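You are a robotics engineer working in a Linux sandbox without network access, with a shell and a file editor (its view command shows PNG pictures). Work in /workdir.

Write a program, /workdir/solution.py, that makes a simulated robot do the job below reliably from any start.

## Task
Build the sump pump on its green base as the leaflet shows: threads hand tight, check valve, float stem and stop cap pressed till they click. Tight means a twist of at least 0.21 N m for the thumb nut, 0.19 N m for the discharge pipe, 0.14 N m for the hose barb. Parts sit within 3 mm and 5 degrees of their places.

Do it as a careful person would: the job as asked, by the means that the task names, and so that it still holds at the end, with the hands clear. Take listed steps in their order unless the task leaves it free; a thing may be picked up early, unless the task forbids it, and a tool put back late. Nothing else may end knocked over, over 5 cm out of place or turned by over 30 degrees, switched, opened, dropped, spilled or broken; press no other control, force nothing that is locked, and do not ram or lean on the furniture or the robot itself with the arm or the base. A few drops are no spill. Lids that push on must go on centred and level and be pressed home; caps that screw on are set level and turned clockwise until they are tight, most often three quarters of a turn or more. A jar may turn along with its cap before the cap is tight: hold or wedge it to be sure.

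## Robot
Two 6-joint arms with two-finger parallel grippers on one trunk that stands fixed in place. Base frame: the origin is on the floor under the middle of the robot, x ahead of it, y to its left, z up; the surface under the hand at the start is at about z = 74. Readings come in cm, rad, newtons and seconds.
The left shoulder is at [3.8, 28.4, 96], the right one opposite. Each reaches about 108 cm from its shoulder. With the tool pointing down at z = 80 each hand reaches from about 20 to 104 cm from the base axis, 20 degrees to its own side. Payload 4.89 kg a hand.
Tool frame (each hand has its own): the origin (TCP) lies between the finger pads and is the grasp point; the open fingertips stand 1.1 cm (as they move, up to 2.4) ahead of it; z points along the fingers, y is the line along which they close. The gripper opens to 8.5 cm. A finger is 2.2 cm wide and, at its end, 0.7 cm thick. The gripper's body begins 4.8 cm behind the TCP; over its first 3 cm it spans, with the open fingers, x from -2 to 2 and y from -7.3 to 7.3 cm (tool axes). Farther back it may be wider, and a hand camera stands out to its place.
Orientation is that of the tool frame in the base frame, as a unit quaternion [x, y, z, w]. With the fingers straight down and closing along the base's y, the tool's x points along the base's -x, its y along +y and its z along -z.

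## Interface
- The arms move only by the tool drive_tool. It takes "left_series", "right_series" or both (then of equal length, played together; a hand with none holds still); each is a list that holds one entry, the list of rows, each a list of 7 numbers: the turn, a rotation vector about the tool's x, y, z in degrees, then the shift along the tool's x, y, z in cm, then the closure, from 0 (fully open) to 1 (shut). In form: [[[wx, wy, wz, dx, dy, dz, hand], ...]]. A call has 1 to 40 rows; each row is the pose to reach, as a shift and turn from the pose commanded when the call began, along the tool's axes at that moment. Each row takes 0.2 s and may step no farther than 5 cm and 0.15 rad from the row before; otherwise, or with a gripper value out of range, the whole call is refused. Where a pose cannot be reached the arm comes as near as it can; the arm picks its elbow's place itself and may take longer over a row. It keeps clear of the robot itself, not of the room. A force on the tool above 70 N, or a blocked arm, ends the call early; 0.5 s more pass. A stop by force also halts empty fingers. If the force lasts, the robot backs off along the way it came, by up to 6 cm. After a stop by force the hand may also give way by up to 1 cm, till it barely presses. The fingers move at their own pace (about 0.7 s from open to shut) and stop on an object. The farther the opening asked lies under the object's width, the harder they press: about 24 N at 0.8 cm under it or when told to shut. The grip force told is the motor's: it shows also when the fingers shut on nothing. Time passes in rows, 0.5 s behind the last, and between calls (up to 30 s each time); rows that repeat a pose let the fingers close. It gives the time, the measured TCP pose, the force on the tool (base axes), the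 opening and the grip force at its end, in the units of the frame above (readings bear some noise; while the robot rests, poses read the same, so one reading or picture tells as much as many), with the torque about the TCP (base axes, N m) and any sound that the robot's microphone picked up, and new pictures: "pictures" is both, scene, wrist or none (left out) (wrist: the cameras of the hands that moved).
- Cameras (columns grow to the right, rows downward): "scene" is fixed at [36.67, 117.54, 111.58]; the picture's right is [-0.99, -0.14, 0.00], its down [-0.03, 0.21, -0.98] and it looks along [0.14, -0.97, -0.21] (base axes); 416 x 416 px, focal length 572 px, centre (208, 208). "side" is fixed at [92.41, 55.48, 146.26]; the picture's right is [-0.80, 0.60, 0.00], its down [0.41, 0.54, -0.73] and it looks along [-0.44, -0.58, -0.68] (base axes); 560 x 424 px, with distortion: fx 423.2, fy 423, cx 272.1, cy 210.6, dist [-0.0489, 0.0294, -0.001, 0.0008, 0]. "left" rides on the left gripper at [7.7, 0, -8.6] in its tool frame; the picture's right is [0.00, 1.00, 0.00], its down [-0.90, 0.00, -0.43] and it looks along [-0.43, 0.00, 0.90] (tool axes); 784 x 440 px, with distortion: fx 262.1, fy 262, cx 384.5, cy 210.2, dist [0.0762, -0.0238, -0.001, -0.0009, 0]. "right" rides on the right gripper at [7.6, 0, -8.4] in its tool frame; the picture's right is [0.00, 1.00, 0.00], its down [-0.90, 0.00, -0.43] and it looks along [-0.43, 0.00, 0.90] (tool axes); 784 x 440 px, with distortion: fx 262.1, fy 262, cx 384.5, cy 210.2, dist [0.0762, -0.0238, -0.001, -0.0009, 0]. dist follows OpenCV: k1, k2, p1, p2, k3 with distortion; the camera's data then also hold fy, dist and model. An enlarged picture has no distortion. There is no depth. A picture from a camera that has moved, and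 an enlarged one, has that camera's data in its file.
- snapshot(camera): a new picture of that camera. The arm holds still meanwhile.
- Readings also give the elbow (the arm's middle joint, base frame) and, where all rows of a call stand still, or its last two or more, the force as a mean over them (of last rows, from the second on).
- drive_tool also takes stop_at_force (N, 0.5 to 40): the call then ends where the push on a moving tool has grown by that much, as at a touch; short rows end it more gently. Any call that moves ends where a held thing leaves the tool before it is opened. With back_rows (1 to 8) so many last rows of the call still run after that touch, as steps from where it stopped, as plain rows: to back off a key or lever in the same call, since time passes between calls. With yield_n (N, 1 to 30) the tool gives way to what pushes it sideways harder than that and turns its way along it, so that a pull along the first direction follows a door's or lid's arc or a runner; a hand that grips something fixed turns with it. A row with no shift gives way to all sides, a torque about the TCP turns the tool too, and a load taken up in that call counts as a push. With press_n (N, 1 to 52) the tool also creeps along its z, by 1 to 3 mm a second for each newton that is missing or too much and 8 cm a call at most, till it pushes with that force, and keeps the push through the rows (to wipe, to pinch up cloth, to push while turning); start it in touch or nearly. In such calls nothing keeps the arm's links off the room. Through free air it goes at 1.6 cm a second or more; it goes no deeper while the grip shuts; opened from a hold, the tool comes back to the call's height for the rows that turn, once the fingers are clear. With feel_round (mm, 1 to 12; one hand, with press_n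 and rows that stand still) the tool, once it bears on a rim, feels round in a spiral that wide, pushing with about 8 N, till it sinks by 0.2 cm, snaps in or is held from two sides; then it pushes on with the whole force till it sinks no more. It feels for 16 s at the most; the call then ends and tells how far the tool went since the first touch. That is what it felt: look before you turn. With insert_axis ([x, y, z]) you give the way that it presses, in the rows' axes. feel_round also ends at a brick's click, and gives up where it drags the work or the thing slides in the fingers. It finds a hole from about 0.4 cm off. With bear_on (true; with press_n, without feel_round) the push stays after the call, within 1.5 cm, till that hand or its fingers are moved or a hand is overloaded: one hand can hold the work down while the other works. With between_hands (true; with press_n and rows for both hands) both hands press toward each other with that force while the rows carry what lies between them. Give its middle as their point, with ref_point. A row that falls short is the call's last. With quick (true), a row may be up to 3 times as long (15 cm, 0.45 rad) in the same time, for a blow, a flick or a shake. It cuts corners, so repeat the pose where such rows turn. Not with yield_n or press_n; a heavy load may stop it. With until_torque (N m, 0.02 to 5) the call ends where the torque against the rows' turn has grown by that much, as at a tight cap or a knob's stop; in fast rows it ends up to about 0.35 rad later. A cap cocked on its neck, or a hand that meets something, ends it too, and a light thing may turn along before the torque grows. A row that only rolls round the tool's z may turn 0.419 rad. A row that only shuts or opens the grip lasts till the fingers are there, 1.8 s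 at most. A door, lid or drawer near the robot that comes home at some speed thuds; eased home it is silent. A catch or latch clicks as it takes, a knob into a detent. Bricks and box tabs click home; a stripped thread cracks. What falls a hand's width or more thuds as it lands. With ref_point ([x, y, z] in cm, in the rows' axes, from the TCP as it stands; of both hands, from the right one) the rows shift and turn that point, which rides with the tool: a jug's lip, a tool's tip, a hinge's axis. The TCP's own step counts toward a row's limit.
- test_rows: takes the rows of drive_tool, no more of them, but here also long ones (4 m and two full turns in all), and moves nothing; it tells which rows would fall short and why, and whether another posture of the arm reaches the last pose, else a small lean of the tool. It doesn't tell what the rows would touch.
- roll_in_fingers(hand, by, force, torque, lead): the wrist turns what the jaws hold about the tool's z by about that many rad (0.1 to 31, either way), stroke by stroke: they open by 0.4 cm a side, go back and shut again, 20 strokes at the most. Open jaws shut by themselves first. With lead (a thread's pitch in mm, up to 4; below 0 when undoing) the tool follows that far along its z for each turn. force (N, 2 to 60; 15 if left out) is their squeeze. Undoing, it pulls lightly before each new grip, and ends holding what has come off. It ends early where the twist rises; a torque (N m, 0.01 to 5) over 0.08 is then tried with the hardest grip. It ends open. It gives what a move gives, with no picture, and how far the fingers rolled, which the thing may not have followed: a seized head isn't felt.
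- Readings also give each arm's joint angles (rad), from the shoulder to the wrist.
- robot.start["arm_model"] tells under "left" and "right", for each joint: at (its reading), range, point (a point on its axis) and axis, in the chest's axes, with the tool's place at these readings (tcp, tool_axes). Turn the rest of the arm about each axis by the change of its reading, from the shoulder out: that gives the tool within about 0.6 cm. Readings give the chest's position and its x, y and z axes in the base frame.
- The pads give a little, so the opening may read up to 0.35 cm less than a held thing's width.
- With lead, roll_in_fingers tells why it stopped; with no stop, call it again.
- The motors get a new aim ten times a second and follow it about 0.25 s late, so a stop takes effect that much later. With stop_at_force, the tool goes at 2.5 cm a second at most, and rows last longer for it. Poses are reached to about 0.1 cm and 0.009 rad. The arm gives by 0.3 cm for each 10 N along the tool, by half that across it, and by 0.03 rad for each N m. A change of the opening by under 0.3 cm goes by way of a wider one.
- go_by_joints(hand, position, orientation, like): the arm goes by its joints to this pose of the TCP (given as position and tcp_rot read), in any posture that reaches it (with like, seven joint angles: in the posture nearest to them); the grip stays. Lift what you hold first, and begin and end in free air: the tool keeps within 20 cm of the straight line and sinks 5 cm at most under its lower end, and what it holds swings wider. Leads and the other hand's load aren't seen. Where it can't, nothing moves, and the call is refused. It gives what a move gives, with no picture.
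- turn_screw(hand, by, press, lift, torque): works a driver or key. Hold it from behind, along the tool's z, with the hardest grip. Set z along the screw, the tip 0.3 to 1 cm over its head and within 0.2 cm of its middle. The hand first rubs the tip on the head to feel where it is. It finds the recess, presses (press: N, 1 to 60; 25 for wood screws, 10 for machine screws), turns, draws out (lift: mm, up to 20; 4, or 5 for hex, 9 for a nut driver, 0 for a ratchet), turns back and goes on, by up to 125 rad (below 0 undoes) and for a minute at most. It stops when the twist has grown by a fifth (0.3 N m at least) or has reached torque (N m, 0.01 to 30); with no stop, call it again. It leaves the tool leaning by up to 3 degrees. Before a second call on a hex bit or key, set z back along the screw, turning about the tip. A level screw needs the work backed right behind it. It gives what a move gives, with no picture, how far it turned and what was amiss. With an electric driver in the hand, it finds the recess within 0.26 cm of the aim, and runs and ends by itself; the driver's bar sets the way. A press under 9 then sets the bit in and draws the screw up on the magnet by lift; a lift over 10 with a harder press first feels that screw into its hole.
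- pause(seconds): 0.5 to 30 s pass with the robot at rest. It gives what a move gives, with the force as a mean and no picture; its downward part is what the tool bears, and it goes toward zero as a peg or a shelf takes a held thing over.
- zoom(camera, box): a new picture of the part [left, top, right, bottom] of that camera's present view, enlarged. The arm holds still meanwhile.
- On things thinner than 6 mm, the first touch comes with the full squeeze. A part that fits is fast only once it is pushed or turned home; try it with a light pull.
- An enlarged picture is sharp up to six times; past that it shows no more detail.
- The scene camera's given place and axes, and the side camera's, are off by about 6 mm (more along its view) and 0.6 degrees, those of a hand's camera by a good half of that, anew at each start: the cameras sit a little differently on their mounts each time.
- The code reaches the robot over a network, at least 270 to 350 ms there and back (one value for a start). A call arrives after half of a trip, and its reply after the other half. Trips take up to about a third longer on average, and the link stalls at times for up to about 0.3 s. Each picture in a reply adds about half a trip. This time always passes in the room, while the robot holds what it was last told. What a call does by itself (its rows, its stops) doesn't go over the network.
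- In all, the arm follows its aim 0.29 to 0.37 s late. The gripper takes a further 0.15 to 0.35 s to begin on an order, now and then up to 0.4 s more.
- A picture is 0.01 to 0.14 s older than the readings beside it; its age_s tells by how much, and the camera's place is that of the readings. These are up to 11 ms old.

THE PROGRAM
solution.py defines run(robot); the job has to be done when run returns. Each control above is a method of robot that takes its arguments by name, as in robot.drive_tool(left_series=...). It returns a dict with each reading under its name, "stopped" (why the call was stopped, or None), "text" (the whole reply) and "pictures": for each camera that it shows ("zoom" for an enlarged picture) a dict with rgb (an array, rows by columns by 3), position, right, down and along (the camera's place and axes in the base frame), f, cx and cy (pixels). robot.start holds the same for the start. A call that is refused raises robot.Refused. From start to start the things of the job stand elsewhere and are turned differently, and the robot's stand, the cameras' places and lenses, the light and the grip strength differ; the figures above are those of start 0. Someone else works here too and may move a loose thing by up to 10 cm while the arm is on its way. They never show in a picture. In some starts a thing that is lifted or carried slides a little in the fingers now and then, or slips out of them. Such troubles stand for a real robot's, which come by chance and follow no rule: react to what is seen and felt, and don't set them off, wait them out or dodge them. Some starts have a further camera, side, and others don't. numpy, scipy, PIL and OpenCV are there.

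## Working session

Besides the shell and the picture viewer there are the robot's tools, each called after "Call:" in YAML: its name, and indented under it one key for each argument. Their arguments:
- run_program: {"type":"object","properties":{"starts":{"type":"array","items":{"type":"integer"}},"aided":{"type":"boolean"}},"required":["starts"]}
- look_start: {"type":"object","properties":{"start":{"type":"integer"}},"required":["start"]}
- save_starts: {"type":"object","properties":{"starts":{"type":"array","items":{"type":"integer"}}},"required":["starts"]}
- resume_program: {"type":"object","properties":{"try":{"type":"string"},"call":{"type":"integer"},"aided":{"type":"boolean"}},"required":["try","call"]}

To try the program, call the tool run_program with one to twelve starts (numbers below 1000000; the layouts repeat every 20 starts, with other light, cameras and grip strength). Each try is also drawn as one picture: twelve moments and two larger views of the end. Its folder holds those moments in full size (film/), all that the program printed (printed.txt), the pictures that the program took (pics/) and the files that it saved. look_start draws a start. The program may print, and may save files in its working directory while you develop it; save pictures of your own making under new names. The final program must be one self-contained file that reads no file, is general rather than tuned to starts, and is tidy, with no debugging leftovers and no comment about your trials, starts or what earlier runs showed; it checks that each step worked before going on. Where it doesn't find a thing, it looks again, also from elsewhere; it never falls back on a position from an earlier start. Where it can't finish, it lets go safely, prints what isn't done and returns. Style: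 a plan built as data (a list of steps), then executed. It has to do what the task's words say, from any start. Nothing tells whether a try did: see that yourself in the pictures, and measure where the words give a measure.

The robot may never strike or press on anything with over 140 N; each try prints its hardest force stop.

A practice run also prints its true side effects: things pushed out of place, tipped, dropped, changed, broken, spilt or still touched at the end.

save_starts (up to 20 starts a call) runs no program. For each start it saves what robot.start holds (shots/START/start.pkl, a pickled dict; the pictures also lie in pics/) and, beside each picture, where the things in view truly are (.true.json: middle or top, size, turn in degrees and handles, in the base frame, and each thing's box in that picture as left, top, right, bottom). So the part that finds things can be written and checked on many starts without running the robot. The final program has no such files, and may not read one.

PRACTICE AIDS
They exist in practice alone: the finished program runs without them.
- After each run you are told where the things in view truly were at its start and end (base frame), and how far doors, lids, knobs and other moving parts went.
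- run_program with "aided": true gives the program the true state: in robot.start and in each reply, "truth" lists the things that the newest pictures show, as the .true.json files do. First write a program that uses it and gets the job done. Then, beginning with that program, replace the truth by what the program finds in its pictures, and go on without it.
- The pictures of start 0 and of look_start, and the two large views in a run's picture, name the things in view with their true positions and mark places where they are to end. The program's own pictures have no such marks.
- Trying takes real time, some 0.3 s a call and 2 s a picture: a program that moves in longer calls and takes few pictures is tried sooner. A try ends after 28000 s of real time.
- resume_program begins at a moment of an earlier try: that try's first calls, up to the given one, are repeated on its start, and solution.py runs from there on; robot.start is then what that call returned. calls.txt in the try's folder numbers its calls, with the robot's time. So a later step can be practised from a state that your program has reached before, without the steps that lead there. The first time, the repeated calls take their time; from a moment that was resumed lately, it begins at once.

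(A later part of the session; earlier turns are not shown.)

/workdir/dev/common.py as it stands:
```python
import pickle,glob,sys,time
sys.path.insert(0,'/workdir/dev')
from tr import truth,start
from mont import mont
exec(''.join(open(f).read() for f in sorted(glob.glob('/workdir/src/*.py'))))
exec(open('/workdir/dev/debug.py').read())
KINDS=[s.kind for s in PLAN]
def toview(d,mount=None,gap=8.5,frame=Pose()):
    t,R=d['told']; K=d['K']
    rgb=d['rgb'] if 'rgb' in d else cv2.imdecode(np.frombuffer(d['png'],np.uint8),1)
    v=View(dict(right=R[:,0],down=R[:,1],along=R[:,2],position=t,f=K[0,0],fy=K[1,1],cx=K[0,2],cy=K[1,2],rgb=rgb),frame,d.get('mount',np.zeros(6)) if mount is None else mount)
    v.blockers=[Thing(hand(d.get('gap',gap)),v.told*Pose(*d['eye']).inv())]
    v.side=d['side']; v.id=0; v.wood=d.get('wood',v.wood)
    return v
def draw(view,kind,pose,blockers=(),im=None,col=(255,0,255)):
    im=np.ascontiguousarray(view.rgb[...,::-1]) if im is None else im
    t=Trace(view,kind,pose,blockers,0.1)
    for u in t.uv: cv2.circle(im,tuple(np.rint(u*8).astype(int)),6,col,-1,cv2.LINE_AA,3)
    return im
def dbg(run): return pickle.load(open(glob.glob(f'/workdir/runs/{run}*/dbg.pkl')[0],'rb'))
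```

```bash
cd /workdir && cat src/g_job.py
```

```text
# ---------------------------------------------------------------------------------------------
# The job
# ---------------------------------------------------------------------------------------------

SURE = 0.33         # the least score at which a part counts as seen where it is expected
FAINT = 0.22        # the same, for a view from afar, or of a part that lies or is half hidden
FOUND = 0.42        # the same, where it may lie anywhere and in any way
CLEAR = 21.5        # height over the bench at which nothing of the kit is in the way
TRIES = 10          # for each step


class Job:
    def __init__(self, robot):
        self.sounds = []            # what either arm has heard during the present step
        self.arms = [Arm(robot, side, self.sounds) for side in ("left", "right")]
        self.arm = self.arms[0]     # the one at work; the other waits aside
        self.bench = 74.0
        self.site = None
        self.origin = None          # where the load was taken from
        self.holder = None          # the right hand, while it holds a part of the work

    # -- Moving -------------------------------------------------------------------------------

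    @property
    def other(self):
        return self.arms[1 - self.arms.index(self.arm)]

    def lifted(self, pose):
        """The pose, raised till the hand is clear of the kit."""
        lowest = min(pose(self.arm.outline)[:, 2].min(), self.arm.limbs_at(pose)[:, 2].min() - LIMB)
        return pose.shifted(UP * max(self.bench + CLEAR - lowest, 0))

    def travel(self, goal):
        """Takes the empty hand up and across, to the goal or to above it."""
        self.arm.go(self.lifted(self.arm.aim), self.lifted(goal), within=np.inf)

    def carry(self, pose):
        """Takes the load low and gently to that pose, or to as far above it as the things round it ask for."""
        self.arm.go(*self.site.road(self.arm, pose * self.arm.load.pose.inv()), step=2.1)

    def park(self):
        rest = pointing_down((45, 52 * self.arm.sign, self.bench + 36), 0)
        if np.linalg.norm(self.arm.tool.t - rest.t) > 3:
            self.travel(rest)

    def employ(self, arm):
        """Makes this the arm at work, with the other one out of its way."""
        self.arm = arm
        self.arm = self.other
        self.park()
        self.arm = arm

    def employ_at(self, place):
        """Changes arms if that place lies well on the side of the other one."""
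        if place[1] * self.arm.sign < -14:
            self.employ(self.other)

    # -- Looking ------------------------------------------------------------------------------

    def overview(self, x, y):
        """A wide picture of the bench from high above that place."""
        self.arm.opening = OPEN
        self.travel(pointing_down((x, y, self.bench + 36), -self.arm.sign * np.pi / 2))
        return self.arm.picture(self.arm.tool((0, 0, 36)), 37)

    def close_look(self, thing, margin=3):
        return self.arm.picture(thing.middle, 2 * thing.kind.radius + 0.6 * thing.kind.height + margin)

    def look_from(self, centre, yaw, lean, distance, across):
        """A picture of that point, with the hand turned by yaw and leant to the side of its camera."""
        self.arm.opening = OPEN
        self.travel(upright(centre, yaw) * tipped(-lean) * Pose((0, 0, distance), DOWN))
        return self.arm.picture(centre, across)

    def looks_round(self, centre, distance, across):
        """Pictures of that point from three sides, one after the other."""
        heading = self.arm.heading(centre)
        for roll in np.copysign(2.1, self.arm.roll(self.arm.aim)) * np.array([1, 0, -1]):
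            yield self.look_from(centre, heading + roll, 0.25, distance, across)

    def find_base(self):
        """Finds the base and trues the camera on it. Returns its pose as this arm has it, and a wide view."""
        arm = self.arm
        for x, y in ((58, 5), (70, 15), (50, -10), (50, 25), (66, -5)):
            view = self.overview(x, y * arm.sign)
            found = sightings([view], BASE, np.array([40.0, -30.0]), (90, 30), self.bench, [])
            note("base", [(round(s, 2), t.pose.t) for s, t in found])
            score, base = ranked([*found, (0, None)])[0]
            if score > SURE:
                sides = np.radians([(-90 * arm.sign, 0), (0, 15), (45 * arm.sign, -15), (90 * arm.sign, 0)])
                views = [self.look_from(base.pose(UP * 4), yaw, lean, 21, 19) for yaw, lean in sides]
                pose, mount = calibrate(views, base.pose)
                note("calibrated", pose.t, np.degrees(pose.yaw), mount, agreement(views, BASE, pose, []))
                if agreement(views, BASE, pose, [])[0] > 0.6:
                    arm.true_eye(views, mount)
                    return pose, view
        raise Trouble(f"the {arm.side} camera does not find the green base")

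    def survey(self):
        """Trues both arms on the base and finds what stands round it."""
        views = []
        for arm in self.arms:
            self.employ(arm)
            pose, first = self.find_base()
            site = self.site = self.site or Site(Thing(BASE, pose))
            x, y, self.bench = site.base.pose.t
            arm.frame = site.base.pose * pose.inv()
            arm.tool, arm.aim = arm.frame * arm.tool, arm.frame * arm.aim
            first.camera = arm.frame * first.told.nudged(arm.mount)
            views += [first] + [self.overview(x + dx, y + dy * arm.sign) for dx, dy in ((5, 18), (-12, 20))]
        site.edge = bench_edge(views, site.base.pose)
        low, high = np.array([site.edge - 2, y - 44]), (x + 32, y + 38)
        kinds = site.missing()
        found = [sighting for kind in dict.fromkeys(kinds)
                 for sighting in sightings(views, kind, low, high, self.bench, [site.base], tries=25)]
        for _, part in ranked(best_set(kinds, [f for f in found if f[0] > SURE])):
            others = np.vstack([t.hoops for t in site.things])
            if (np.linalg.norm(others[:, :2] - part.pose.t[:2], axis=1) > others[:, 3] + 0.5).all():
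                note("found", part.kind.name, round(_, 2), part.pose.t, site.edge - x)
                site.add(part, views)
        site.fixtures.append(leaflet_in(views, site.base.pose, site.things))

    def check_base(self):
        """Measures the base anew. If it has been pushed, so has all that is built on it."""
        base, others = self.site.base, self.site.things[1:]
        views, pose = list(self.looks_round(base.pose(UP * 4), 23, 24)), base.pose
        for spans in ((1.5, 1.5, 0, 0, 0, 0), (0.3, 0.3, 0, 0, 0, 0.08)):
            pose = slide(views, BASE, others, Freedom(pose, spans))
        pose = refine(views, BASE, others, Freedom(pose, spans))
        note("base again", pose.t - base.pose.t, np.degrees(pose.yaw - base.pose.yaw), match(views, BASE, pose, others), match(views, BASE, base.pose, others))
        if match(views, BASE, pose, others) > match(views, BASE, base.pose, others) + 0.15:
            push = pose * base.pose.inv()
            for thing in [base, *self.site.built]:
                thing.pose = push * thing.pose

    def still_there(self, view, part, span, least):
        """Measures a loose part anew, and tells whether it is where it was."""
        blockers = self.site.around(part.middle, 8, but=part)
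        pose = locate([view], part.kind, part.pose, blockers, span)
        seen = (likeness([view], part.kind, pose, blockers) > least
                or match([view], part.kind, pose, blockers) > least + 0.22)
        note("look", part.kind.name, likeness([view], part.kind, pose, blockers), match([view], part.kind, pose, blockers), pose.t - part.pose.t)
        note_fit(view, part.kind, pose)
        if seen:
            part.pose = pose
        return seen

    def mistaken(self, view, part):
        """Whether a standing part, seen from close by, is upside down or more like another one of its colour."""
        if part.kind is CAP and part.pose.tilt < 0.1 and hollowness([view], end_over_end(CAP, part.pose)) > 0.25:
            return True
        site, blockers = self.site, self.site.around(part.middle, 8, but=part)
        rivals = {t.kind for t in site.loose if t.kind.colour == part.kind.colour} - {part.kind}
        if not rivals or part.pose.tilt > 0.1 or abs(part.pose.t[2] - self.bench) > 0.2:
            return False
        best = max(match([view], kind, locate([view], kind, part.pose, blockers, 0.4), blockers) for kind in rivals)
        note("rival", best)
        return best > match([view], part.kind, part.pose, blockers) + 0.1

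    def examine(self, kind, spot):
        """Looks at a spot from three sides for a stray part of that kind's colour. Returns whether one is there."""
        self.employ_at(spot)
        views = list(self.looks_round(spot, 14, 12 + max(2 * kind.radius, kind.height)))
        kinds = [other for other in dict.fromkeys(self.site.missing()) if other.colour == kind.colour]
        score, part = ranked(stray_at(views, other, spot, self.site) for other in kinds)[0]
        note("examined", part and part.kind.name, spot, score, part and (part.middle - (0, 0, self.bench)), part and np.degrees(part.pose.tilt))
        if score > FOUND:
            note_fit(views[0], part.kind, part.pose); note_fit(views[1], part.kind, part.pose); note_fit(views[2], part.kind, part.pose)
            self.site.add(part, views)
        return score > FOUND

    def spots_in(self, view, kind):
        """Where a wide view suggests such a part, as (strength, place). Parts that it shows gone are struck off."""
        site, under = self.site, self.arm.tool.t[:2]
        for part in list(site.loose):
            shown = view.shows(part.points, site.around(part.middle, 15, but=part)).mean()
            if shown > 0.7 and part.pose.tilt < 0.1 and not self.still_there(view, part, 0.5, FAINT):
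                site.loose.remove(part)
        standing = sightings([view], kind, under - (25, 20), under + (25, 20), self.bench, site.things)
        spots = Clue(view, kind, site).spots() + [(score, part.middle) for score, part in standing if site.is_new(part)]
        note("spots", [(round(float(s), 2), p.round().tolist()) for s, p in ranked(spots)[:4] if site.may_lie_at(p)])
        return [(strength, spot) for strength, spot in spots if site.may_lie_at(spot)]

    def seek(self, kind):
        """Looks for a part that is not known, first under the hand. Returns whether it, or one like it, turned up.

        Strong hints are followed at once, faint ones after the whole bench has been looked over.
        """
        start, (x, y, _), spots, tried = self.arm.tool.t[:2], self.site.base.pose.t, [], []
        posts = sorted(product((x - 18, x + 4), y + np.array([-27, -9, 9, 27])), key=lambda p: np.hypot(*(p - start)))
        posts.insert(0, np.clip(start, (x - 18, y - 30), (x + 8, y + 30)))
        for post, least in zip(posts, [0.22] + [0.38] * 7 + [0.17]):
            self.employ_at(post)
            spots += self.spots_in(self.overview(*post), kind)
            for strength, spot in ranked(spots):
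                if strength > least and len(tried) < 18 and all(np.linalg.norm(spot - t) > 4 for t in tried):
                    tried.append(spot)
                    if self.examine(kind, spot):
                        return True
        return False

    def find_strays(self):
        """Seeks each part whose whereabouts are not known, also those that turn out to be gone meanwhile."""
        lost = []
        for _ in PLAN:
            kind = next((kind for kind in self.site.missing() if kind not in lost), None)
            if kind and not self.seek(kind):
                lost.append(kind)

    # -- Taking a part ------------------------------------------------------------------------

    def confirm(self, part, margin, span):
        """Measures a part before the fingers close in on it."""
        view = self.close_look(part, margin)
        if margin > 5 and view.shows(part.points).mean() < 0.9:
            return
        if not self.still_there(view, part, span, FAINT if part.pose.tilt > 1 else SURE):
            self.site.loose.remove(part)
            raise Trouble(f"the {part.kind.name} was not where it had been")
        if margin < 5 and self.mistaken(view, part):
            self.site.loose = [t for t in self.site.loose if t.kind.colour != part.kind.colour]
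            raise Trouble(f"something else was taken for the {part.kind.name}")

    def descend(self, tool):
        """Feels its way down with open fingers to a grip."""
        arm = self.arm
        if arm.move(tool.shifted(UP), tool.shifted(0.25 * UP), step=0.5, stop_at_force=5):
            raise Trouble("the fingers met something on their way down")
        arm.aim = arm.aim.shifted(0.6 * (arm.tool.t - arm.aim.t))
        arm.move(tool, stop_at_force=5)

    def take(self, part, hold):
        """Grips a loose part."""
        arm, kind, site = self.arm, part.kind, self.site
        arm.opening = kind.width + SPREAD
        self.travel(part.pose * hold)
        self.confirm(part, 11, 0.8)
        site.failed.append(part.pose * hold)
        above = part.points[:, 2].max() + 2.5 - (part.pose * hold)((0, 0, tip_lead(kind.width)))[2]
        arm.go((part.pose * hold).shifted(UP * above), step=2.5)
        self.confirm(part, 3, 0.3)
        self.descend(part.pose * hold)
        arm.set_gap(kind.width - SQUEEZE)
        if not (arm.grips(kind) and self.still_there(self.close_look(part), part, 0.3, FAINT)):
            raise Trouble(f"the fingers did not shut on the {kind.name}")
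        site.failed.pop()
        site.loose.remove(part)
        arm.load, self.origin = Thing(kind, arm.tool.inv() * part.pose), part.pose
        note("held", arm.load.pose.t - hold.inv().t)

    # -- Bringing it to its place -------------------------------------------------------------

    def measure_grip(self, view):
        """Looks whether the part has slid or swung in the fingers, and if so measures how it sits now.

        A change along the line of sight cannot be told from blur, and does not count.
        """
        arm = self.arm
        kind, blockers, poses = arm.load.kind, self.site.around(arm.tool.t, 8), [arm.carried.pose]
        before, plumb = Trace(view, kind, poses[0], blockers, 0.1), pointing_down(arm.tool.t, arm.tool.yaw)
        shares, swing = [before.agreement() + 0.15], min(0.3, 1.2 / kind.height)
        for spans, doubt in (((0.08, 0, 1.0, 0, 0, 0), 0), ((0.7, 0, 1.2, 0, swing, 0), 0.1)):
            if max(shares) < 0.65 or not doubt:
                pose = slide([view], kind, blockers, Freedom(poses[0], spans, plumb))
                pose = refine([view], kind, blockers, Freedom(pose, (0.06, 0.1, 0.1, 0.01, 0.03, 0), plumb))
                shows = abs(before.offsets(pose)) / before.scale > 0.25 * np.linalg.norm(pose.t - poses[0].t)
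                poses.append(pose)
                shares.append(shows.any() * agreement([view], kind, pose, blockers)[0] - doubt)
< truncated 2 characters >      note("in hand", np.array(shares), "moved", *[np.r_[(arm.tool.inv() * pose).t - arm.load.pose.t, np.degrees(Rot.from_matrix((arm.tool.inv() * pose).R @ arm.load.pose.R.T).as_rotvec())[1]] for pose in poses[1:]])
        note_fit(view, kind, poses[np.argmax(shares)])
        arm.load.pose = arm.tool.inv() * poses[np.argmax(shares)]

    def measure_seat(self, view, seat):
        """The seat, corrected by the little that the base is seen to be off in this view."""
        base = self.site.base
        blockers = [self.arm.carried, *self.site.around(seat.t, 8, but=base)]
        pose = refine([view], BASE, blockers, Freedom(base.pose, (0.1, 0.1, 0, 0, 0, 0)))
        share, count = agreement([view], BASE, pose, blockers)
        shift = pose.t - base.pose.t
        note("seat", round(share, 2), count, shift)
        note_fit(view, BASE, pose, blockers)
        return seat.shifted(0.7 * shift) if share > SURE and count > 30 and np.linalg.norm(shift) < 0.15 else seat

    def bring(self, step, seat):
        """Carries the part to just above its entry. Returns the seat as measured there."""
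        arm, above = self.arm, seat.shifted(UP * (step.entry - step.at[2] + 1.5))
        self.carry(above)
        if arm.carried.pose.t[2] > above.t[2] + 3:
            self.measure_grip(self.close_look(arm.carried))
            arm.go(Pose((*above.t[:2], arm.carried.pose.t[2]), above.R) * arm.load.pose.inv(),
                   above * arm.load.pose.inv(), step=1.5)
        view = self.close_look(arm.carried, 7)
        self.measure_grip(view)
        return self.measure_seat(view, seat)

    def lower(self, step, seat):
        """Lowers the part till it bears where it should; where it catches, it feels for the hole."""
        def too_high():
            return (arm.carried.pose.t - seat.t)[2] > step.early + step.catch + 0.3 and not self.clicked

        arm = self.arm
        seated = seat * arm.load.pose.inv()
        arm.settle(seated.shifted(UP * min(step.entry + 0.5 - step.at[2], (arm.carried.pose.t - seat.t)[2])))
        note("over", arm.carried.pose.t - seat.t)
        end = seated.shifted(UP * (step.early or -0.3))
        for _ in range(2):
            arm.move(end, step=0.25, stop_at_force=8)
            note("lowered", arm.carried.pose.t - seat.t)
            if too_high():
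                arm.bear_down(12, 3, feel_round=3)
                note("felt", arm.carried.pose.t - seat.t)
            if not too_high():
                return
            end = Pose((*arm.tool.t[:2], end.t[2]), end.R)
        self.measure_grip(self.close_look(arm.carried))
        if too_high():
            raise Trouble(f"the {step.kind.name} does not go into its place")

    def let_go(self, kind):
        """Opens the fingers and draws them up from the part."""
        arm = self.arm
        arm.load = None
        arm.set_gap(kind.width + LOOSE)
        arm.go(arm.aim.shifted(UP * 1.5), step=0.5)
        arm.go(arm.aim.shifted(UP * (kind.height - kind.tips + 2)), step=2)

    def put_down(self, pose):
        """Sets the load down at that pose, outside the work. Unless it stands, it has to be sought anew."""
        arm, kind = self.arm, self.arm.load.kind
        self.carry(pose.shifted(UP * 2))
        self.measure_grip(self.close_look(arm.carried))
        tool = pose * arm.load.pose.inv()
        arm.go(tool.shifted(UP * (arm.aim.t[2] - tool.t[2])))
        arm.move(tool.shifted(-0.3 * UP), step=0.5, stop_at_force=4)
        self.let_go(kind)
        if pose.tilt < 0.1:
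            self.site.loose.append(Thing(kind, pose))

    def inspect(self, step, seat):
        """Looks whether the part sits in its place; in doubt, from three sides."""
        def in_place():
            off = pose.t - seat.t
            note("inspect", match(views, kind, pose, blockers), off, np.degrees(pose.tilt))
            return match(views, kind, pose, blockers) > 0.5 and np.hypot(*off[:2]) < 0.35 and abs(off[2]) < 0.38

        kind, blockers = step.kind, self.site.around(seat.t, 8)
        views = [self.close_look(Thing(kind, seat))]
        self.arm.aim = self.arm.tool
        pose = slide(views, kind, blockers, Freedom(seat, (0, 0, 1.5, 0, 0, 0)))
        pose = refine(views, kind, blockers, Freedom(pose, (0.05, 0.05, 0.3, 0.01, 0.01, 0)))
        note_fit(views[0], kind, pose, blockers)
        if not in_place():
            views = list(self.looks_round(Thing(kind, seat).middle, 14, 2 * kind.radius + 0.6 * kind.height + 4))
            pose = locate_freely(views, kind, seat, blockers)
            if not in_place() or pose.tilt > 0.08:
                raise Trouble(f"the {kind.name} does not sit in its place")
        self.site.built.append(Thing(kind, seat))

    # -- Making it fast -----------------------------------------------------------------------

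    @property
    def clicked(self):
        """Whether a catch has taken during this step, and has not popped open since."""
        return self.sounds[-1:] in (["snap"], ["click"])

    def press(self, step, seat):
        """Presses the part till it clicks: in the grip, and failing that from above with the shut fingertips."""
        arm, kind = self.arm, step.kind
        if not self.clicked:
            arm.bear_down(20, 8)
            note("pressed", arm.carried.pose.t - seat.t)
        self.let_go(kind)
        for force in (28, 45):
            if not self.clicked:
                top = pointing_down(seat(UP * (kind.height + tip_lead(0))), arm.aim.yaw)
                arm.set_gap(0)
                arm.settle(top.shifted(UP * 1.8))
                arm.move(top, step=0.25, stop_at_force=6)
                arm.bear_down(force, 8)
                note("pushed", arm.tool.t - top.t)
                arm.opening = kind.width + LOOSE
                arm.go(arm.aim.shifted(UP * 3.5), step=1)
        if not self.clicked:
            raise Trouble(f"the {kind.name} does not click")

    def regrip(self, kind, roll, centre):
        """Lets go of a part that sits fast, and grips it anew with the last joint at that turn."""
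        arm = self.arm
        arm.set_gap(kind.width + LOOSE)
        arm.spin(roll - arm.roll(arm.aim), centre - arm.aim.t, then=kind.width - SQUEEZE)
        if arm.get("finger_force") < 15:
            arm.set_gap(arm.opening)
        if not arm.grips(kind):
            raise Trouble(f"the fingers lost the {kind.name}")

    def wind(self, step, centre, height, angle):
        """Turns the part by strokes of the wrist, that far at most. Returns whether it became tight.

        Once the thread bears, the strokes are short and slow, and the twist is read after each.
        """
        arm, twists = self.arm, []
        low, high = self.site.sweep(arm, step, arm.roll(arm.aim))
        roll = low
        while angle > 0.3:
            if roll - low < 0.4:
                self.regrip(step.kind, high, centre + height * UP)
                roll = high
            stroke = np.clip(1.6 * step.torque - twists[-1], 0.12, 0.35) if twists else min(roll - low, angle)
            sink = step.pitch * stroke / (2 * np.pi)
            if twists:
                stopped = arm.spin(-stroke, -sink * UP, 0.1)
            else:
                stopped = arm.spin(-stroke, -(sink + 0.05) * UP, until_torque=0.11)
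            twists.append(arm.get("moment")[2])
            note("stroke", roll - arm.roll(arm.aim), "twist", twists[-1], "height", height)
            if any(np.mean(twists[-n:]) > step.torque + 0.055 / np.sqrt(n) for n in range(1, len(twists) + 1)):
                return True
            if not stopped and max(twists[-3:]) < 0.08 and len(twists) != 2:
                twists = []
            done, roll = roll - arm.roll(arm.aim), arm.roll(arm.aim)
            angle -= max(done, 0.3)
            height = max(height - sink * done / stroke, 0)
            centre = centre + 0.006 * np.array(arm.get("contact_force")) * (1, 1, 0)
        return False

    def screw(self, step, seat):
        """Starts the thread with a quarter turn in the grip that brought the part, then winds it down."""
        arm = self.arm
        foot, arm.load = arm.carried.pose.t, None
        arm.move(arm.aim.turned(-np.pi / 2 * UP, foot).shifted(-0.12 * UP), until_torque=step.torque)
        angle = 2 * np.pi * (step.turns - 0.25 if step.turns else step.catch / step.pitch + 3)
        tight = self.wind(step, (seat * grip(step.kind)).t, step.catch - 0.25 * step.pitch, angle)
        note("tight", tight)
        self.let_go(step.kind)
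        if not (tight or step.turns):
            raise Trouble(f"the {step.kind.name} does not get tight")

    def reach_for(self, step, roll):
        """Brings the open fingers round a part that sits in its place."""
        kind, tool = step.kind, self.site.holding(self.arm, step, roll)
        self.arm.opening = kind.width + SPREAD
        self.travel(tool)
        self.arm.go(tool.shifted(UP * (kind.height - kind.tips + 1)), step=2)
        self.descend(tool)

    def steady(self, kind):
        """Has the right hand hold a built part from the side, where there is room, and leaves the left one at work."""
        self.employ(self.arms[1])
        arm, part = self.arm, next(t for t in self.site.built if t.kind is kind)
        tool = self.site.side_grip(arm, part)
        if tool:
            back = tool.nudged([0, 0, -5, 0, 0, 0])
            arm.opening = kind.width + SPREAD
            self.travel(back)
            arm.go(back.shifted(UP * 6), step=2)
            if arm.move(back, tool, step=0.5, stop_at_force=6):
                self.site.failed.append(tool)
                raise Trouble(f"the fingers met something on their way to the {kind.name}")
            arm.settle(tool)
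            arm.set_gap(kind.width - SQUEEZE)
            self.holder = Thing(hand(arm.gap, camera=True), arm.tool)
            self.site.fixtures.append(self.holder)
            self.arm = self.other

    def unhand(self):
        """Takes the right hand off the part that it held."""
        if self.holder:
            self.site.fixtures.remove(self.holder)
            self.holder = None
            self.park()
            self.arm = self.arms[1]
            self.arm.set_gap(self.arm.gap + SPREAD)
            self.arm.go(self.arm.aim.nudged([0, 0, -5, 0, 0, 0]), step=1)

    def tighten(self, step):
        if step.hold:
            self.steady(step.hold)
        self.reach_for(step, self.site.sweep(self.arm, step, 0)[1])
        tight = self.wind(step, self.site.holding(self.arm, step, 0).t, 0.05, 6 * np.pi)
        note("tight", tight)
        self.let_go(step.kind)
        self.unhand()
        return tight

    def face(self, step):
        """Turns the motor in its place till its label faces the way that the leaflet shows."""
        arm, motor = self.arm, Thing(step.kind, self.site.place_of(step))
        views = [self.look_from(motor.pose(4 * UP), 0, 0.35, 14, 13)]
        more = self.looks_round(motor.pose(4 * UP), 14, 13)
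        while (bearing := label_bearing(views, motor, [self.site.base])) is None:
            views.append(next(more, None))
            if views[-1] is None:
                raise Trouble("the label of the motor is not to be seen")
        if abs(bearing) < np.radians(1.5):
            return True
        self.reach_for(step, bearing / 2)
        arm.set_gap(step.kind.width - SQUEEZE)
        arm.spin(-bearing, 0 * UP, 0.25, until_torque=0.2)
        self.let_go(step.kind)
        return False

    # -- Steps --------------------------------------------------------------------------------

    def fit(self, step):
        """Brings a part into its place and makes it fast. Returns False if it only got as far as a detour."""
        site, place = self.site, self.site.place_of(step).t
        parts = [part for part in site.loose if part.kind is step.kind]
        if not parts:
            raise Lost(f"the {step.kind.name} is not to be seen")
        part = min(parts, key=lambda p: np.linalg.norm(p.pose.t - place) + 50 * p.pose.tilt)
        off = part.pose.t - place
        entered = np.linalg.norm(off[:2]) < 0.4 and off[2] < step.entry - step.at[2] - 0.3 and part.pose.tilt < 0.1
        if entered and (step.how == "set" or self.clicked) and off[2] < 0.25:
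            site.loose.remove(part)
            site.built.append(part)
            return True
        part, arm, hold, goal, seat = site.next_move([self.arm, self.other], step, part)
        self.employ(arm)
        if entered and goal is step:
            part.pose = Pose(part.pose.t, seat.R)
        self.take(part, hold)
        if goal is not step:
            self.put_down(seat)
            return False
        aim = seat if entered else self.bring(step, seat)
        self.lower(step, aim)
        if step.how == "screw":
            self.screw(step, aim)
        elif step.how == "click":
            self.press(step, aim)
        else:
            self.let_go(step.kind)
        self.inspect(step, seat)
        return True

    def come_clear(self):
        """Puts back what the hand still carries, and takes the hands off the work."""
        arm = self.arm
        if arm.load:
            self.put_down(self.origin)
        else:
            arm.set_gap(min(arm.gap + LOOSE, OPEN))
            arm.go(self.lifted(arm.aim), step=2)
        self.unhand()

    def perform(self, step):
        """Tries a step till it is done. Returns whether it is."""
        action, troubled, tries = {"face": self.face, "tighten": self.tighten}.get(step.how, self.fit), False, 0
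        self.sounds.clear()
        while tries < TRIES:
            try:
                if troubled:
                    self.come_clear()
                self.find_strays()
                if troubled:
                    self.check_base()
                troubled, tries = False, tries + 1
                if action(step):
                    return True
            except Trouble as trouble:
                print(f"Trouble with the {step.kind.name}: {trouble}")
                troubled, tries = True, tries + troubled + 4 * isinstance(trouble, Lost)
        return False

    def withdraw(self):
        """Leaves the work with both hands empty and clear."""
        try:
            if self.site and (self.arm.load or self.arm.get("finger_force") > 5 or self.other.get("finger_force") > 5):
                self.come_clear()
            self.employ(self.other)
            self.park()
        except Trouble as trouble:
            print(f"The hands could not be parked: {trouble}")


def run(robot):
    job, left = Job(robot), list(PLAN)
    try:
        job.survey()
        for step in PLAN:
            if job.perform(step):
                left.remove(step)
            elif step.entry:
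                break
    except (Trouble, robot.Refused) as trouble:
        print(f"Stopped: {trouble}")
    job.withdraw()
    if left:
        print("Not done: " + ", ".join(f"{step.how} the {step.kind.name}" for step in left))
    else:
        print("The pump is built.")
```

View /workdir/runs/029_start78/film.png

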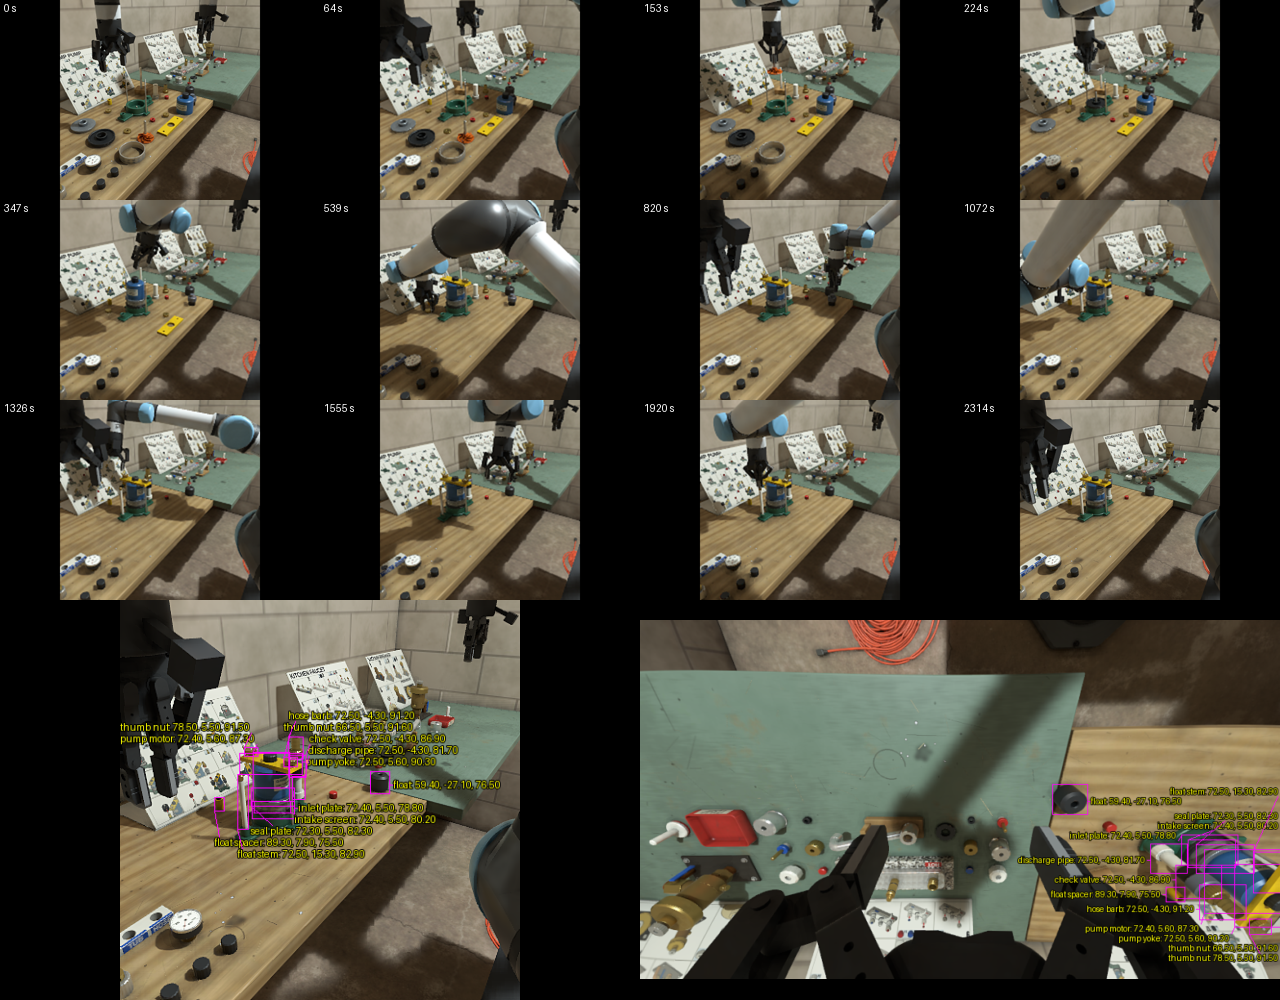

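```bash
cd /workdir && ls runs/029_start78/pics | wc -l; ls runs/029_start78/pics | tail -4; cat dev/show.py; awk '$4=="zoom"{n++; if(n>95 && n<160) printf "%d:%s(%ss) ", n,$1,$2}' runs/029_start78/calls.txt; echo; cat src/d_search.py | sed -n 1,400p | grep -n "def "
```

```text
500
980_zoom.json
980_zoom.png
984_zoom.json
984_zoom.png
"""show.py run ids(comma or a-b) [cols] [scale] [raw]"""
exec(open('/workdir/dev/common.py').read())
D=dbg(sys.argv[1]); ids=[]
for p in sys.argv[2].split(','):
    a=[int(x) for x in p.split('-')]; ids+=list(range(a[0],a[-1]+1))
ims=[]
for i in ids:
    if i>=len(D['views']): continue
    v=toview(D['views'][i]); im=np.ascontiguousarray(v.rgb[...,::-1]); n=0
    for j,name,p,bl in D['fits']:
        if j==i and 'raw' not in sys.argv:
            draw(v,kind_named(name),Pose(*p),[Thing(kind_named(b[0]),Pose(*b[1:])) for b in bl],im,[(255,0,255),(255,255,0),(0,0,255)][n%3]); n+=1
    im=np.ascontiguousarray(im[::-1,::-1][:,100:684]); cv2.putText(im,str(i),(5,25),0,0.8,(0,255,0),2); ims.append(im)
mont(ims,int(sys.argv[3]) if len(sys.argv)>3 else 3,flip=False,scale=float(sys.argv[4]) if len(sys.argv)>4 else 0.8)
96:443(1024.6s) 97:445(1029.9s) 98:447(1035.2s) 99:451(1048.4s) 100:453(1051.8s) 101:457(1058.2s) 102:459(1065.6s) 103:487(1122.2s) 104:489(1126.0s) 105:491(1131.4s) 106:493(1136.7s) 107:495(1145.2s) 108:497(1150.5s) 109:499(1155.9s) 110:501(1163.0s) 111:503(1166.4s) 112:505(1170.1s) 113:507(1175.4s) 114:509(1180.7s) 115:512(1196.8s) 116:514(1200.8s) 117:516(1205.3s) 118:518(1208.6s) 119:520(1214.0s) 120:522(1219.3s) 121:525(1234.0s) 122:528(1243.5s) 123:530(1247.3s) 124:532(1252.5s) 125:534(1257.9s) 126:536(1267.6s) 127:538(1272.9s) 128:540(1278.2s) 129:542(1288.2s) 130:544(1292.3s) 131:546(1297.7s) 132:548(1303.0s) 133:550(1308.6s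) 134:552(1313.9s) 135:554(1319.2s) 136:556(1326.2s) 137:558(1331.6s) 138:560(1336.9s) 139:562(1344.0s) 140:564(1349.3s) 141:566(1354.6s) 142:569(1365.8s) 143:571(1367.7s) 144:575(1375.7s) 145:603(1429.3s) 146:605(1433.2s) 147:607(1438.4s) 148:609(1443.8s) 149:611(1449.7s) 150:613(1455.1s) 151:615(1460.4s) 152:617(1465.9s) 153:619(1467.9s) 154:623(1475.8s) 155:652(1530.7s) 156:654(1534.7s) 157:656(1539.9s) 158:658(1545.2s) 159:660(1555.1s) 
20:def ranked(findings):
25:def colour_fit(view, log, colour):
33:def ring_kernel(radius):
41:def rim_map(view, kind, corner, shape, foot):
57:def colour_share(views, kind, pose, blockers):
65:def lengthwise(view, kind, pose):
73:def locate(views, kind, pose, blockers, span):
80:def likeness(views, kind, pose, blockers):
85:def sightings(views, kind, low, high, bench, blockers, tries=5):
109:def best_set(kinds, found):
123:    def __init__(self, view, kind, site):
140:    def __call__(self, points):
147:    def spots(self):
155:def colour_poses(clues, kind, spot, bench):
182:def end_over_end(kind, pose):
186:def plain_pose(kind, pose):
196:def locate_freely(views, kind, pose, blockers):
198:    def middle():
208:def laid_down(kind, pose, bench):
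214:def hollowness(views, foot):
222:def tip_as_foot(views, pose):
224:    def merit(pose):
236:def stray_at(views, kind, spot, site):
238:    def rated(pose):
244:    def fits(guess):
273:def bench_edge(views, base):
284:def leaflet_in(views, base, blockers):
294:    def contrast(foot):
303:def block_in(views, stem):
309:def label_bearing(views, motor, blockers):
```

```bash
cd /workdir && cat src/d_search.py
```

```text
CELL = 0.1

# Against the wood of the bench, in logs: lightness, red over blue, and twice green over red and blue.
COLOURS = {
    "wood": ((-1.1, -0.05, -0.07), (0.5, 0.36, 0.06)),
    "green": ((-1.5, -1.2, 0.25), (0.5, -0.3, 0.8)),
    "brass": ((-1.1, 0.15, 0.15), (0.9, 0.85, 0.42)),
    "orange": ((-1.4, 0.45, -0.6), (0.4, 1.45, 0.26)),
    "yellow": ((-1.0, 0.6, 0.5), (1.0, 1.7, 1.5)),
    "red": ((-1.4, 0.3, -1.2), (0.6, 0.95, -0.6)),
    "blue": ((-0.9, -1.6, -0.25), (0.4, -0.65, 0.1)),
    "black": ((-1.7, -0.58, -0.2), (-0.15, -0.17, -0.02)),
    "grey": ((-0.8, -0.6, -0.22), (0.5, -0.25, -0.05)),
    "pale": ((-0.7, -0.55, -0.13), (1.3, -0.1, 0.02)),
    "white": ((-0.3, -0.45, -0.14), (1.3, -0.1, 0.0)),
}
SHINY = ("brass", "yellow")


def ranked(findings):
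    """Tuples that begin with a score, the best first."""
    return sorted(findings, key=lambda finding: -finding[0])


def colour_fit(view, log, colour):
    """From 0 to 1, how well pixels of the view have that colour; glare may be anything shiny."""
    tint = (log - view.wood) @ np.array([[1 / 3, 1, -1], [1 / 3, 0, 2], [1 / 3, -1, -1]], np.float32)
    low, high = COLOURS[colour]
    off = np.maximum(np.maximum(low - tint, tint - high), 0) / (0.25, 0.07, 0.045)
    return np.maximum(np.exp(-0.5 * (off ** 2).sum(-1)), 0.8 * (log[..., 0] > np.log(258)) * (colour in SHINY))


def ring_kernel(radius):
    """A thin ring on the grid with weights that sum to one, and the angle of each cell."""
    n = int(radius / CELL) + 3
    x, y = np.mgrid[-n:n + 1, -n:n + 1]
    ring = np.exp(-0.5 * (np.hypot(x, y) - radius / CELL) ** 2)
    return ring / ring.sum(), np.arctan2(y, x)


def rim_map(view, kind, corner, shape, foot):
    """For each cell of a level grid, how well the rims and the colour of a part standing there show."""
    rims = np.zeros(shape, np.float32)
    for radius, z in kind.rings:
        flat = view.from_above(corner, shape, foot + z, CELL)
        gx, gy = (cv2.Sobel(flat, cv2.CV_32F, *order, scale=1 / 8) for order in ((0, 1), (1, 0)))
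        size = np.sqrt((gx * gx + gy * gy).sum(-1))
        weight = 1 / ((size + 0.002) * (size + 0.03))
        ring, angle = ring_kernel(radius)
        for field, part in ((gx * gx - gy * gy, np.cos(2 * angle)), (2 * gx * gy, np.sin(2 * angle))):
            rims += cv2.filter2D(field.sum(-1) * weight, -1, ring * part)
    radius, z = kind.patch
    colour = colour_fit(view, view.from_above(corner, shape, foot + z, CELL), kind.colour)
    return rims / len(kind.rings) * (0.15 + cv2.filter2D(colour, -1, ring_kernel(radius)[0]))


def colour_share(views, kind, pose, blockers):
    """How well the part's colour shows where it should."""
    points = pose(circle(0, 0, kind.patch[1], kind.patch[0], 0.2)[0] if pose.tilt < 1 else kind.points)
    fits = [colour_fit(view, view.sample(view.project(points)[None])[0], kind.colour)[view.shows(points, blockers)]
            for view in views]
    return float(np.mean(np.concatenate(fits))) if sum(map(len, fits)) else 0.0


def lengthwise(view, kind, pose):
    """A long part turned so that it lies along the streak of its colour."""
    turns = [upright(pose.t, yaw) for yaw in np.radians(np.arange(-90, 90, 3))]
    spots = [(x, y, kind.height) for x in (-6.8, -5, -3.5, 3.5, 5, 6.8) for y in (-2, -1, 1, 2)]
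    fit = colour_fit(view, view.sample(view.project(np.array([turn(spots) for turn in turns]))), kind.colour)
    return turns[np.argmax(fit.mean(1))]


def locate(views, kind, pose, blockers, span):
    """A part fitted to the views from a guess, by shifts and turns on the level."""
    turn, level = 0.1 if kind is YOKE or pose.tilt > 0.1 else 0, Pose(pose(UP * kind.height / 2))
    pose = slide(views, kind, blockers, Freedom(pose, (span, span, 0, 0, 0, turn), level))
    return refine(views, kind, blockers, Freedom(pose, (0.5, 0.5, 0, 0, 0, turn), level))


def likeness(views, kind, pose, blockers):
    """From 0 to 1, how well edges and colour speak for a part at that pose."""
    return match(views, kind, pose, blockers) * (0.3 + 0.7 * colour_share(views, kind, pose, blockers))


def sightings(views, kind, low, high, bench, blockers, tries=5):
    """The likeliest places of such a part standing between two corners on the bench, as (score, thing)."""
    shape = tuple(((np.array(high) - low) / CELL).astype(int))
    foot, top, guesses = bench + kind.rests_at, kind.rings[0][1] * UP, []
    for view in views:
        rims = rim_map(view, kind, low, shape, foot)
        cells = np.argwhere((rims == maximum_filter(rims, 15)) & (rims > 0.08))
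        places = np.c_[low + cells * CELL, np.full(len(cells), foot)]
        shown = view.shows(places + top)
        guesses += [(rims[tuple(cell)], place, view) for cell, place in zip(cells[shown], places[shown])]
    found, tried, guesses = [], [], ranked(guesses)
    for strength, place, view in guesses:
        if len(tried) >= tries or any(score > 0.45 for score, _ in found) and (
                len(tried) >= 5 or strength < 0.45 * guesses[0][0]):
            break
        if all(np.linalg.norm(place - t) > 0.8 for t in tried):
            tried.append(place)
            pose = lengthwise(view, kind, Pose(place)) if kind is YOKE else Pose(place)
            showing = [v for v in views if v.shows(pose([top]))[0]]
            pose = locate(showing, kind, pose, blockers, 0.3)
            found.append((likeness(showing, kind, pose, blockers), Thing(kind, pose)))
    return found


def best_set(kinds, found):
    """Of the sightings, at most one for each of the kinds and each place, so that their scores add up highest."""
    places = np.array([part.pose.t[:2] for _, part in found]).reshape(-1, 2)
    table = {}
    for (score, part), near in sorted(zip(found, cdist(places, places) < 2.2), key=lambda pair: pair[0][0]):
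        table[part.kind, np.argmax(near)] = score, part
    scores = [[table.get((kind, place), (0,))[0] for place in range(len(found))] for kind in kinds]
    pairs = [(kinds[row], place) for row, place in zip(*linear_sum_assignment(scores, maximize=True))]
    return [table[pair] for pair in pairs if pair in table]


class Clue:
    """What one view says for and against a stray part of some kind, apart from the things that are known."""

    def __init__(self, view, kind, site):
        self.view, self.kind = view, kind
        log = cv2.blur(view.log, (3, 3))[::3, ::3]
        v, u = 3 * np.indices(log.shape[:2])
        self.rays = unit(np.dstack([u, v, np.ones_like(u)]) @ np.linalg.inv(view.K).T @ view.camera.R.T)
        fit, wood, green = (colour_fit(view, log, colour) for colour in (kind.colour, "wood", "green"))
        self.says = fit - np.maximum(np.maximum(wood, green), 0.3 * (1 - fit))
        self.depth = (site.bench - view.camera.t[2]) / np.minimum(self.rays[..., 2], -0.01)
        blank = view.camera.t[0] + self.rays[..., 0] * self.depth < site.edge + 0.5
        for thing in [*view.blockers, *site.things]:
            if view.inside(view.project(thing.points), -20).any():
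                hit = thing.hit(view.camera.t, self.rays.reshape(-1, 3)).reshape(u.shape)
                covered = maximum_filter(hit < np.inf, 5)
                blank |= covered & ((fit[covered] - 0.15).sum() > 0)
                self.depth = np.minimum(self.depth, hit)
        self.says[blank] = np.minimum(self.says[blank], 0)

    def __call__(self, points):
        """From -1 to 1, whether the part may be at each of the points."""
        uv = self.view.project(points)
        u, v = np.moveaxis(np.clip(uv, 0, self.view.size - 3) / 3 + 0.5, -1, 0).astype(int)
        shown = self.view.inside(uv) & (np.linalg.norm(points - self.view.camera.t, axis=-1) < self.depth[v, u] + 0.3)
        return shown * self.says[v, u]

    def spots(self):
        """The patches of the part's colour and size, as (strength, place)."""
        size = 0.5 * np.sqrt(self.kind.radius * self.kind.height) * self.view.K[0, 0] / np.median(self.depth) / 3
        strength = gaussian_filter(self.says.clip(0), size) - 0.8 * gaussian_filter(self.says.clip(0), 3 * size)
        peaks = (strength == maximum_filter(strength, int(6 * size) + 3)) & (strength > 0.06)
        return list(zip(strength[peaks], self.view.camera.t + self.rays[peaks] * (self.depth[peaks, None] - 1)))


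def colour_poses(clues, kind, spot, bench):
    """Poses near a spot in which the part covers its colour in all views, the best first.

    Some rest on the bench and only shift and turn on it, and the best of each such way of lying is favoured.
    The others are turned in all ways.
    """
    rng, middle = np.random.default_rng(0), np.median(kind.points, axis=0) * UP
    points = rng.permutation(kind.points)[:120] - middle
    resting = [(*spot[:2], bench + rest(middle)[2], heading, rest.tilt, 0) for rest in kind.rests
               for heading in np.arange(0, 6.2, 0.2 if np.sin(rest.tilt) > 0.1 or kind is YOKE else 2)]
    poses = np.vstack([resting, np.c_[np.tile(spot, (200, 1)), Rot.random(200, rng).as_euler("ZYZ")]])
    free = np.arange(len(poses))[:, None] >= len(resting)
    ways, merits = np.where(free, 1, (1, 1, 0, 1, 0, 0)), np.full(len(poses), -np.inf)
    for k, spread in enumerate(np.geomspace(1 + 0.4 * kind.radius, 0.05, 100)):
        turning = (k > 40) * (~free | (merits[:, None] >= np.sort(merits[free[:, 0]])[-6]))
        guesses = poses + rng.normal(0, spread, poses.shape) * ways * np.where([1, 1, 1, 0, 0, 0], 1, turning / 3)
        if k == 30:
            guesses[:, :3] = poses[:, :3] + (poses[np.argmax(merits), :3] - poses[:, :3]) * ways[:, :3]
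        moved = points @ Rot.from_euler("ZYZ", guesses[:, 3:]).inv().as_matrix() + guesses[:, None, :3]
        scores = (sum(clue(moved) for clue in clues).mean(1) - (bench - 0.15 - moved[..., 2].min(1)).clip(0)
                  - (np.linalg.norm(guesses[:, :3] - spot, axis=1) - 3 - max(kind.radius, kind.height / 2)).clip(0))
        poses[scores > merits], merits = guesses[scores > merits], np.maximum(scores, merits)
    for rest in kind.rests:
        merits[np.argmax(merits - 99 * (poses[:, 4] != rest.tilt))] += 0.8
    return [Pose(p[:3], Rot.from_euler("ZYZ", p[3:]).as_matrix()) * Pose(-middle) for p in poses[np.argsort(-merits)]]


def end_over_end(kind, pose):
    return pose * Pose(UP * kind.height) * tipped(np.pi)


def plain_pose(kind, pose):
    """The same placing with the part's y level, and with the upper end as its top if both ends are alike."""
    pose = end_over_end(kind, pose) if kind.two_way and pose.tilt > np.pi / 2 else pose
    if kind is YOKE:
        return upright(pose.t, pose.yaw) if pose.tilt < 0.06 else pose
    tilt = np.pi * round(pose.tilt / np.pi) if np.sin(pose.tilt) < 0.1 else pose.tilt
    middle = UP * kind.height / 2
    return upright(pose(middle), np.arctan2(pose.R[1, 2], pose.R[0, 2])) * tipped(tilt) * Pose(-middle)


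def locate_freely(views, kind, pose, blockers):
    """A part fitted to views from several sides by all shifts and turns from a guess."""
    def middle():
        return pose * Pose(UP * kind.height / 2)

    turn = 0.5 / max(kind.radius, kind.height / 2)
    for shift in (0.6, 0.25):
        pose = slide(views, kind, blockers, Freedom(pose, (shift, shift, shift, 0, 0, 0), middle()))
        pose = slide(views, kind, blockers, Freedom(pose, (0, 0, 0, turn, turn, turn * (kind is YOKE)), middle()))
    return refine(views, kind, blockers, Freedom(pose, (0.5, 0.5, 0.5, turn, turn, turn * (kind is YOKE)), middle()))


def laid_down(kind, pose, bench):
    """The pose next to this one in which the part rests on the bench."""
    x, y, _ = pose(UP * kind.height / 2)
    return upright((x, y, bench), pose.yaw) * min(kind.rests, key=lambda rest: abs(rest.tilt - pose.tilt))


def hollowness(views, foot):
    """How much the middle of an end of the cap differs from its rim: above 0 if that end is open, 0 if unseen."""
    middle, rim = (foot(circle(0, 0, 0, radius, 0.1)[0])[None] for radius in (0.4, 0.9))
    return sum(max(unit(foot.t - view.camera.t) @ foot.R[:, 2] - 0.15, 0)
               * (abs(view.sample(view.project(middle)) - np.median(view.sample(view.project(rim)), 1)).mean() - 0.08)
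               for view in views)


def tip_as_foot(views, pose):
    """The stem, shifted along itself and turned end over end till its foot lies where the brass tip shows."""
    def merit(pose):
        return sum(view.sample(view.project(pose(axis))[None])[0] @ (0, 1, -1) @ yellowness for view in views)

    ways = pose, end_over_end(STEM, pose)
    if np.sin(pose.tilt) < 0.3:
        return min(ways, key=lambda way: way.tilt)
    heights = np.arange(-0.95, STEM.height + 1, 0.1)
    axis = np.outer(heights, UP)
    yellowness = np.array([-1, 3, -2, 0, -1, 1])[np.digitize(heights, (0, 1, 2, STEM.height - 1, STEM.height))]
    return max((way * Pose(shift * UP) for way in ways for shift in np.arange(-5, 5, 0.1)), key=merit)


def stray_at(views, kind, spot, site):
    """The best match of a part in any pose near a spot, as (score, thing)."""
    def rated(pose):
        part = Thing(kind, pose)
        colour = max(np.mean([clue(part.points) for clue in clues]), colour_share(views, kind, pose, known) - 0.6)
        note("stray", match(views, kind, pose, known), colour, np.degrees(pose.tilt), site.is_new(part), site.bears(part))
        return match(views, kind, pose, known) * min(0.65 + colour, 1) * site.is_new(part) * site.bears(part), part

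    def fits(guess):
        poses = [plain_pose(kind, locate_freely(views, kind, guess, known))]
        if poses[0](kind.points)[:, 2].min() < site.bench + 1:
            poses.append(locate(views, kind, laid_down(kind, poses[0], site.bench), known, 0.5))
        return [rated(plain_pose(kind, pose)) for pose in poses]

    clues, known, axes = [Clue(view, kind, site) for view in views], site.around(spot, 16), []
    standing = sightings(views, kind, spot[:2] - 7, spot[:2] + 7, site.bench, known)
    hints = [part.pose for _, part in ranked(standing)[:1]]
    hints += [site.place_of(step) for step in PLAN if step.kind is kind and step.entry]
    found = [f for hint in hints if np.linalg.norm((hint.t - spot)[:2]) < 8 for f in fits(hint)]
    for guess in colour_poses(clues, kind, spot, site.bench):
        axis = plain_pose(kind, guess).R[:, 2]
        if all(axis @ other < 0.95 for other in axes):
            axes.append(axis)
            found = ranked(found + fits(guess))
            promising = sum(clue(guess(kind.points)) for clue in clues).mean() > 0
            if found[0][0] > 0.58 or len(axes) > (24 if promising else 3):
                break
    score, part = ranked(found + fits(found[0][1].pose))[0]
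    flipped = plain_pose(kind, end_over_end(kind, part.pose))
    if kind is STEM:
        return ranked(fits(tip_as_foot(views, part.pose)))[0]
    if kind is CAP:
        note("hollow", hollowness(views, part.pose), hollowness(views, flipped))
        return score, Thing(kind, max(part.pose, flipped, key=lambda pose: hollowness(views, pose)))
    return ranked([(score, part), *fits(flipped)])[0]


def bench_edge(views, base):
    """The x at which the wood of the bench begins, in front of the base."""
    grid = base(np.mgrid[-40:-15:0.5, -25:25:1, 0:1].reshape(3, -1).T).reshape(50, 50, 3)
    steps = np.zeros(48)
    for view in views:
        wood = colour_fit(view, view.sample(view.project(grid)), "wood")
        shown = view.shows(grid.reshape(-1, 3)).reshape(wood.shape)
        steps += ((wood[2:] - wood[:-2]) * shown[2:] * shown[:-2]).sum(1)
    return grid[np.argmax(steps) + 1, 25, 0]


def leaflet_in(views, base, blockers):
    """The leaflet, which leans away behind the base: its foot has paper behind it and none before it."""
    grid = np.mgrid[10:36:0.5, -44:44:0.5, 0:1].reshape(3, -1).T
    paper = np.zeros(len(grid))
    for view in views:
        fit = colour_fit(view, view.sample(view.project(base(grid))[None])[0], LEAFLET.colour)
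        paper += view.shows(base(grid), blockers) * (fit - 0.4)
    paper = paper.clip(-0.4, 0.6).reshape(52, -1)
    strip = np.mgrid[0.3:1.4:0.5, -21:21.1:1, 0:1].reshape(3, -1).T

    def contrast(foot):
        cells = ((foot(side * strip)[:, :2] - grid[0, :2]).T * 2 for side in (1, -1))
        behind, before = (map_coordinates(paper, at, order=1) for at in cells)
        return behind.mean() - 0.5 * before.mean()

    feet = product(np.arange(15, 28, 0.5), range(-16, 17), np.radians(range(-12, 13, 2)))
    return Thing(LEAFLET, base * max((upright((x, y, 0), yaw) for x, y, yaw in feet), key=contrast) * tipped(0.5))


def block_in(views, stem):
    """The block in which the stem stands."""
    poses = [upright(stem.pose.t - STEM.rests_at * UP, yaw) for yaw in np.radians(range(-45, 45, 3))]
    return Thing(BLOCK, max(poses, key=lambda pose: agreement(views, BLOCK, pose, [stem])[0]))


def label_bearing(views, motor, blockers):
    """The angle from the motor's -x to its label, which shows as a light band on the blue, or None."""
    angles = np.radians(np.arange(-180, 180))
    out = np.c_[-np.cos(angles), -np.sin(angles), 0 * angles]
    points = np.array([motor.pose(4.22 * out + z * UP) for z in (1.3, 6.3, *np.linspace(2.6, 5.1, 11))])
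    evidence = np.zeros(len(angles))
    for view in views:
        warmth = view.sample(view.project(points)) @ (1, 0, -1)
        band = np.median(warmth[2:], axis=0) - warmth[:2].mean(0)
        facing = (unit(view.camera.t - points[-1]) * (out @ motor.pose.R.T)).sum(1).clip(0)
        evidence += facing * view.shows(points[-1], blockers) * np.clip(band / 0.18 - 1, -1, 1)
    score = sum(np.roll(evidence, k) for k in range(-41, 42))
    note("label", score.max(), np.argmax(score) - 180)
    return angles[np.argmax(score)] if score.max() > 3 else None
```

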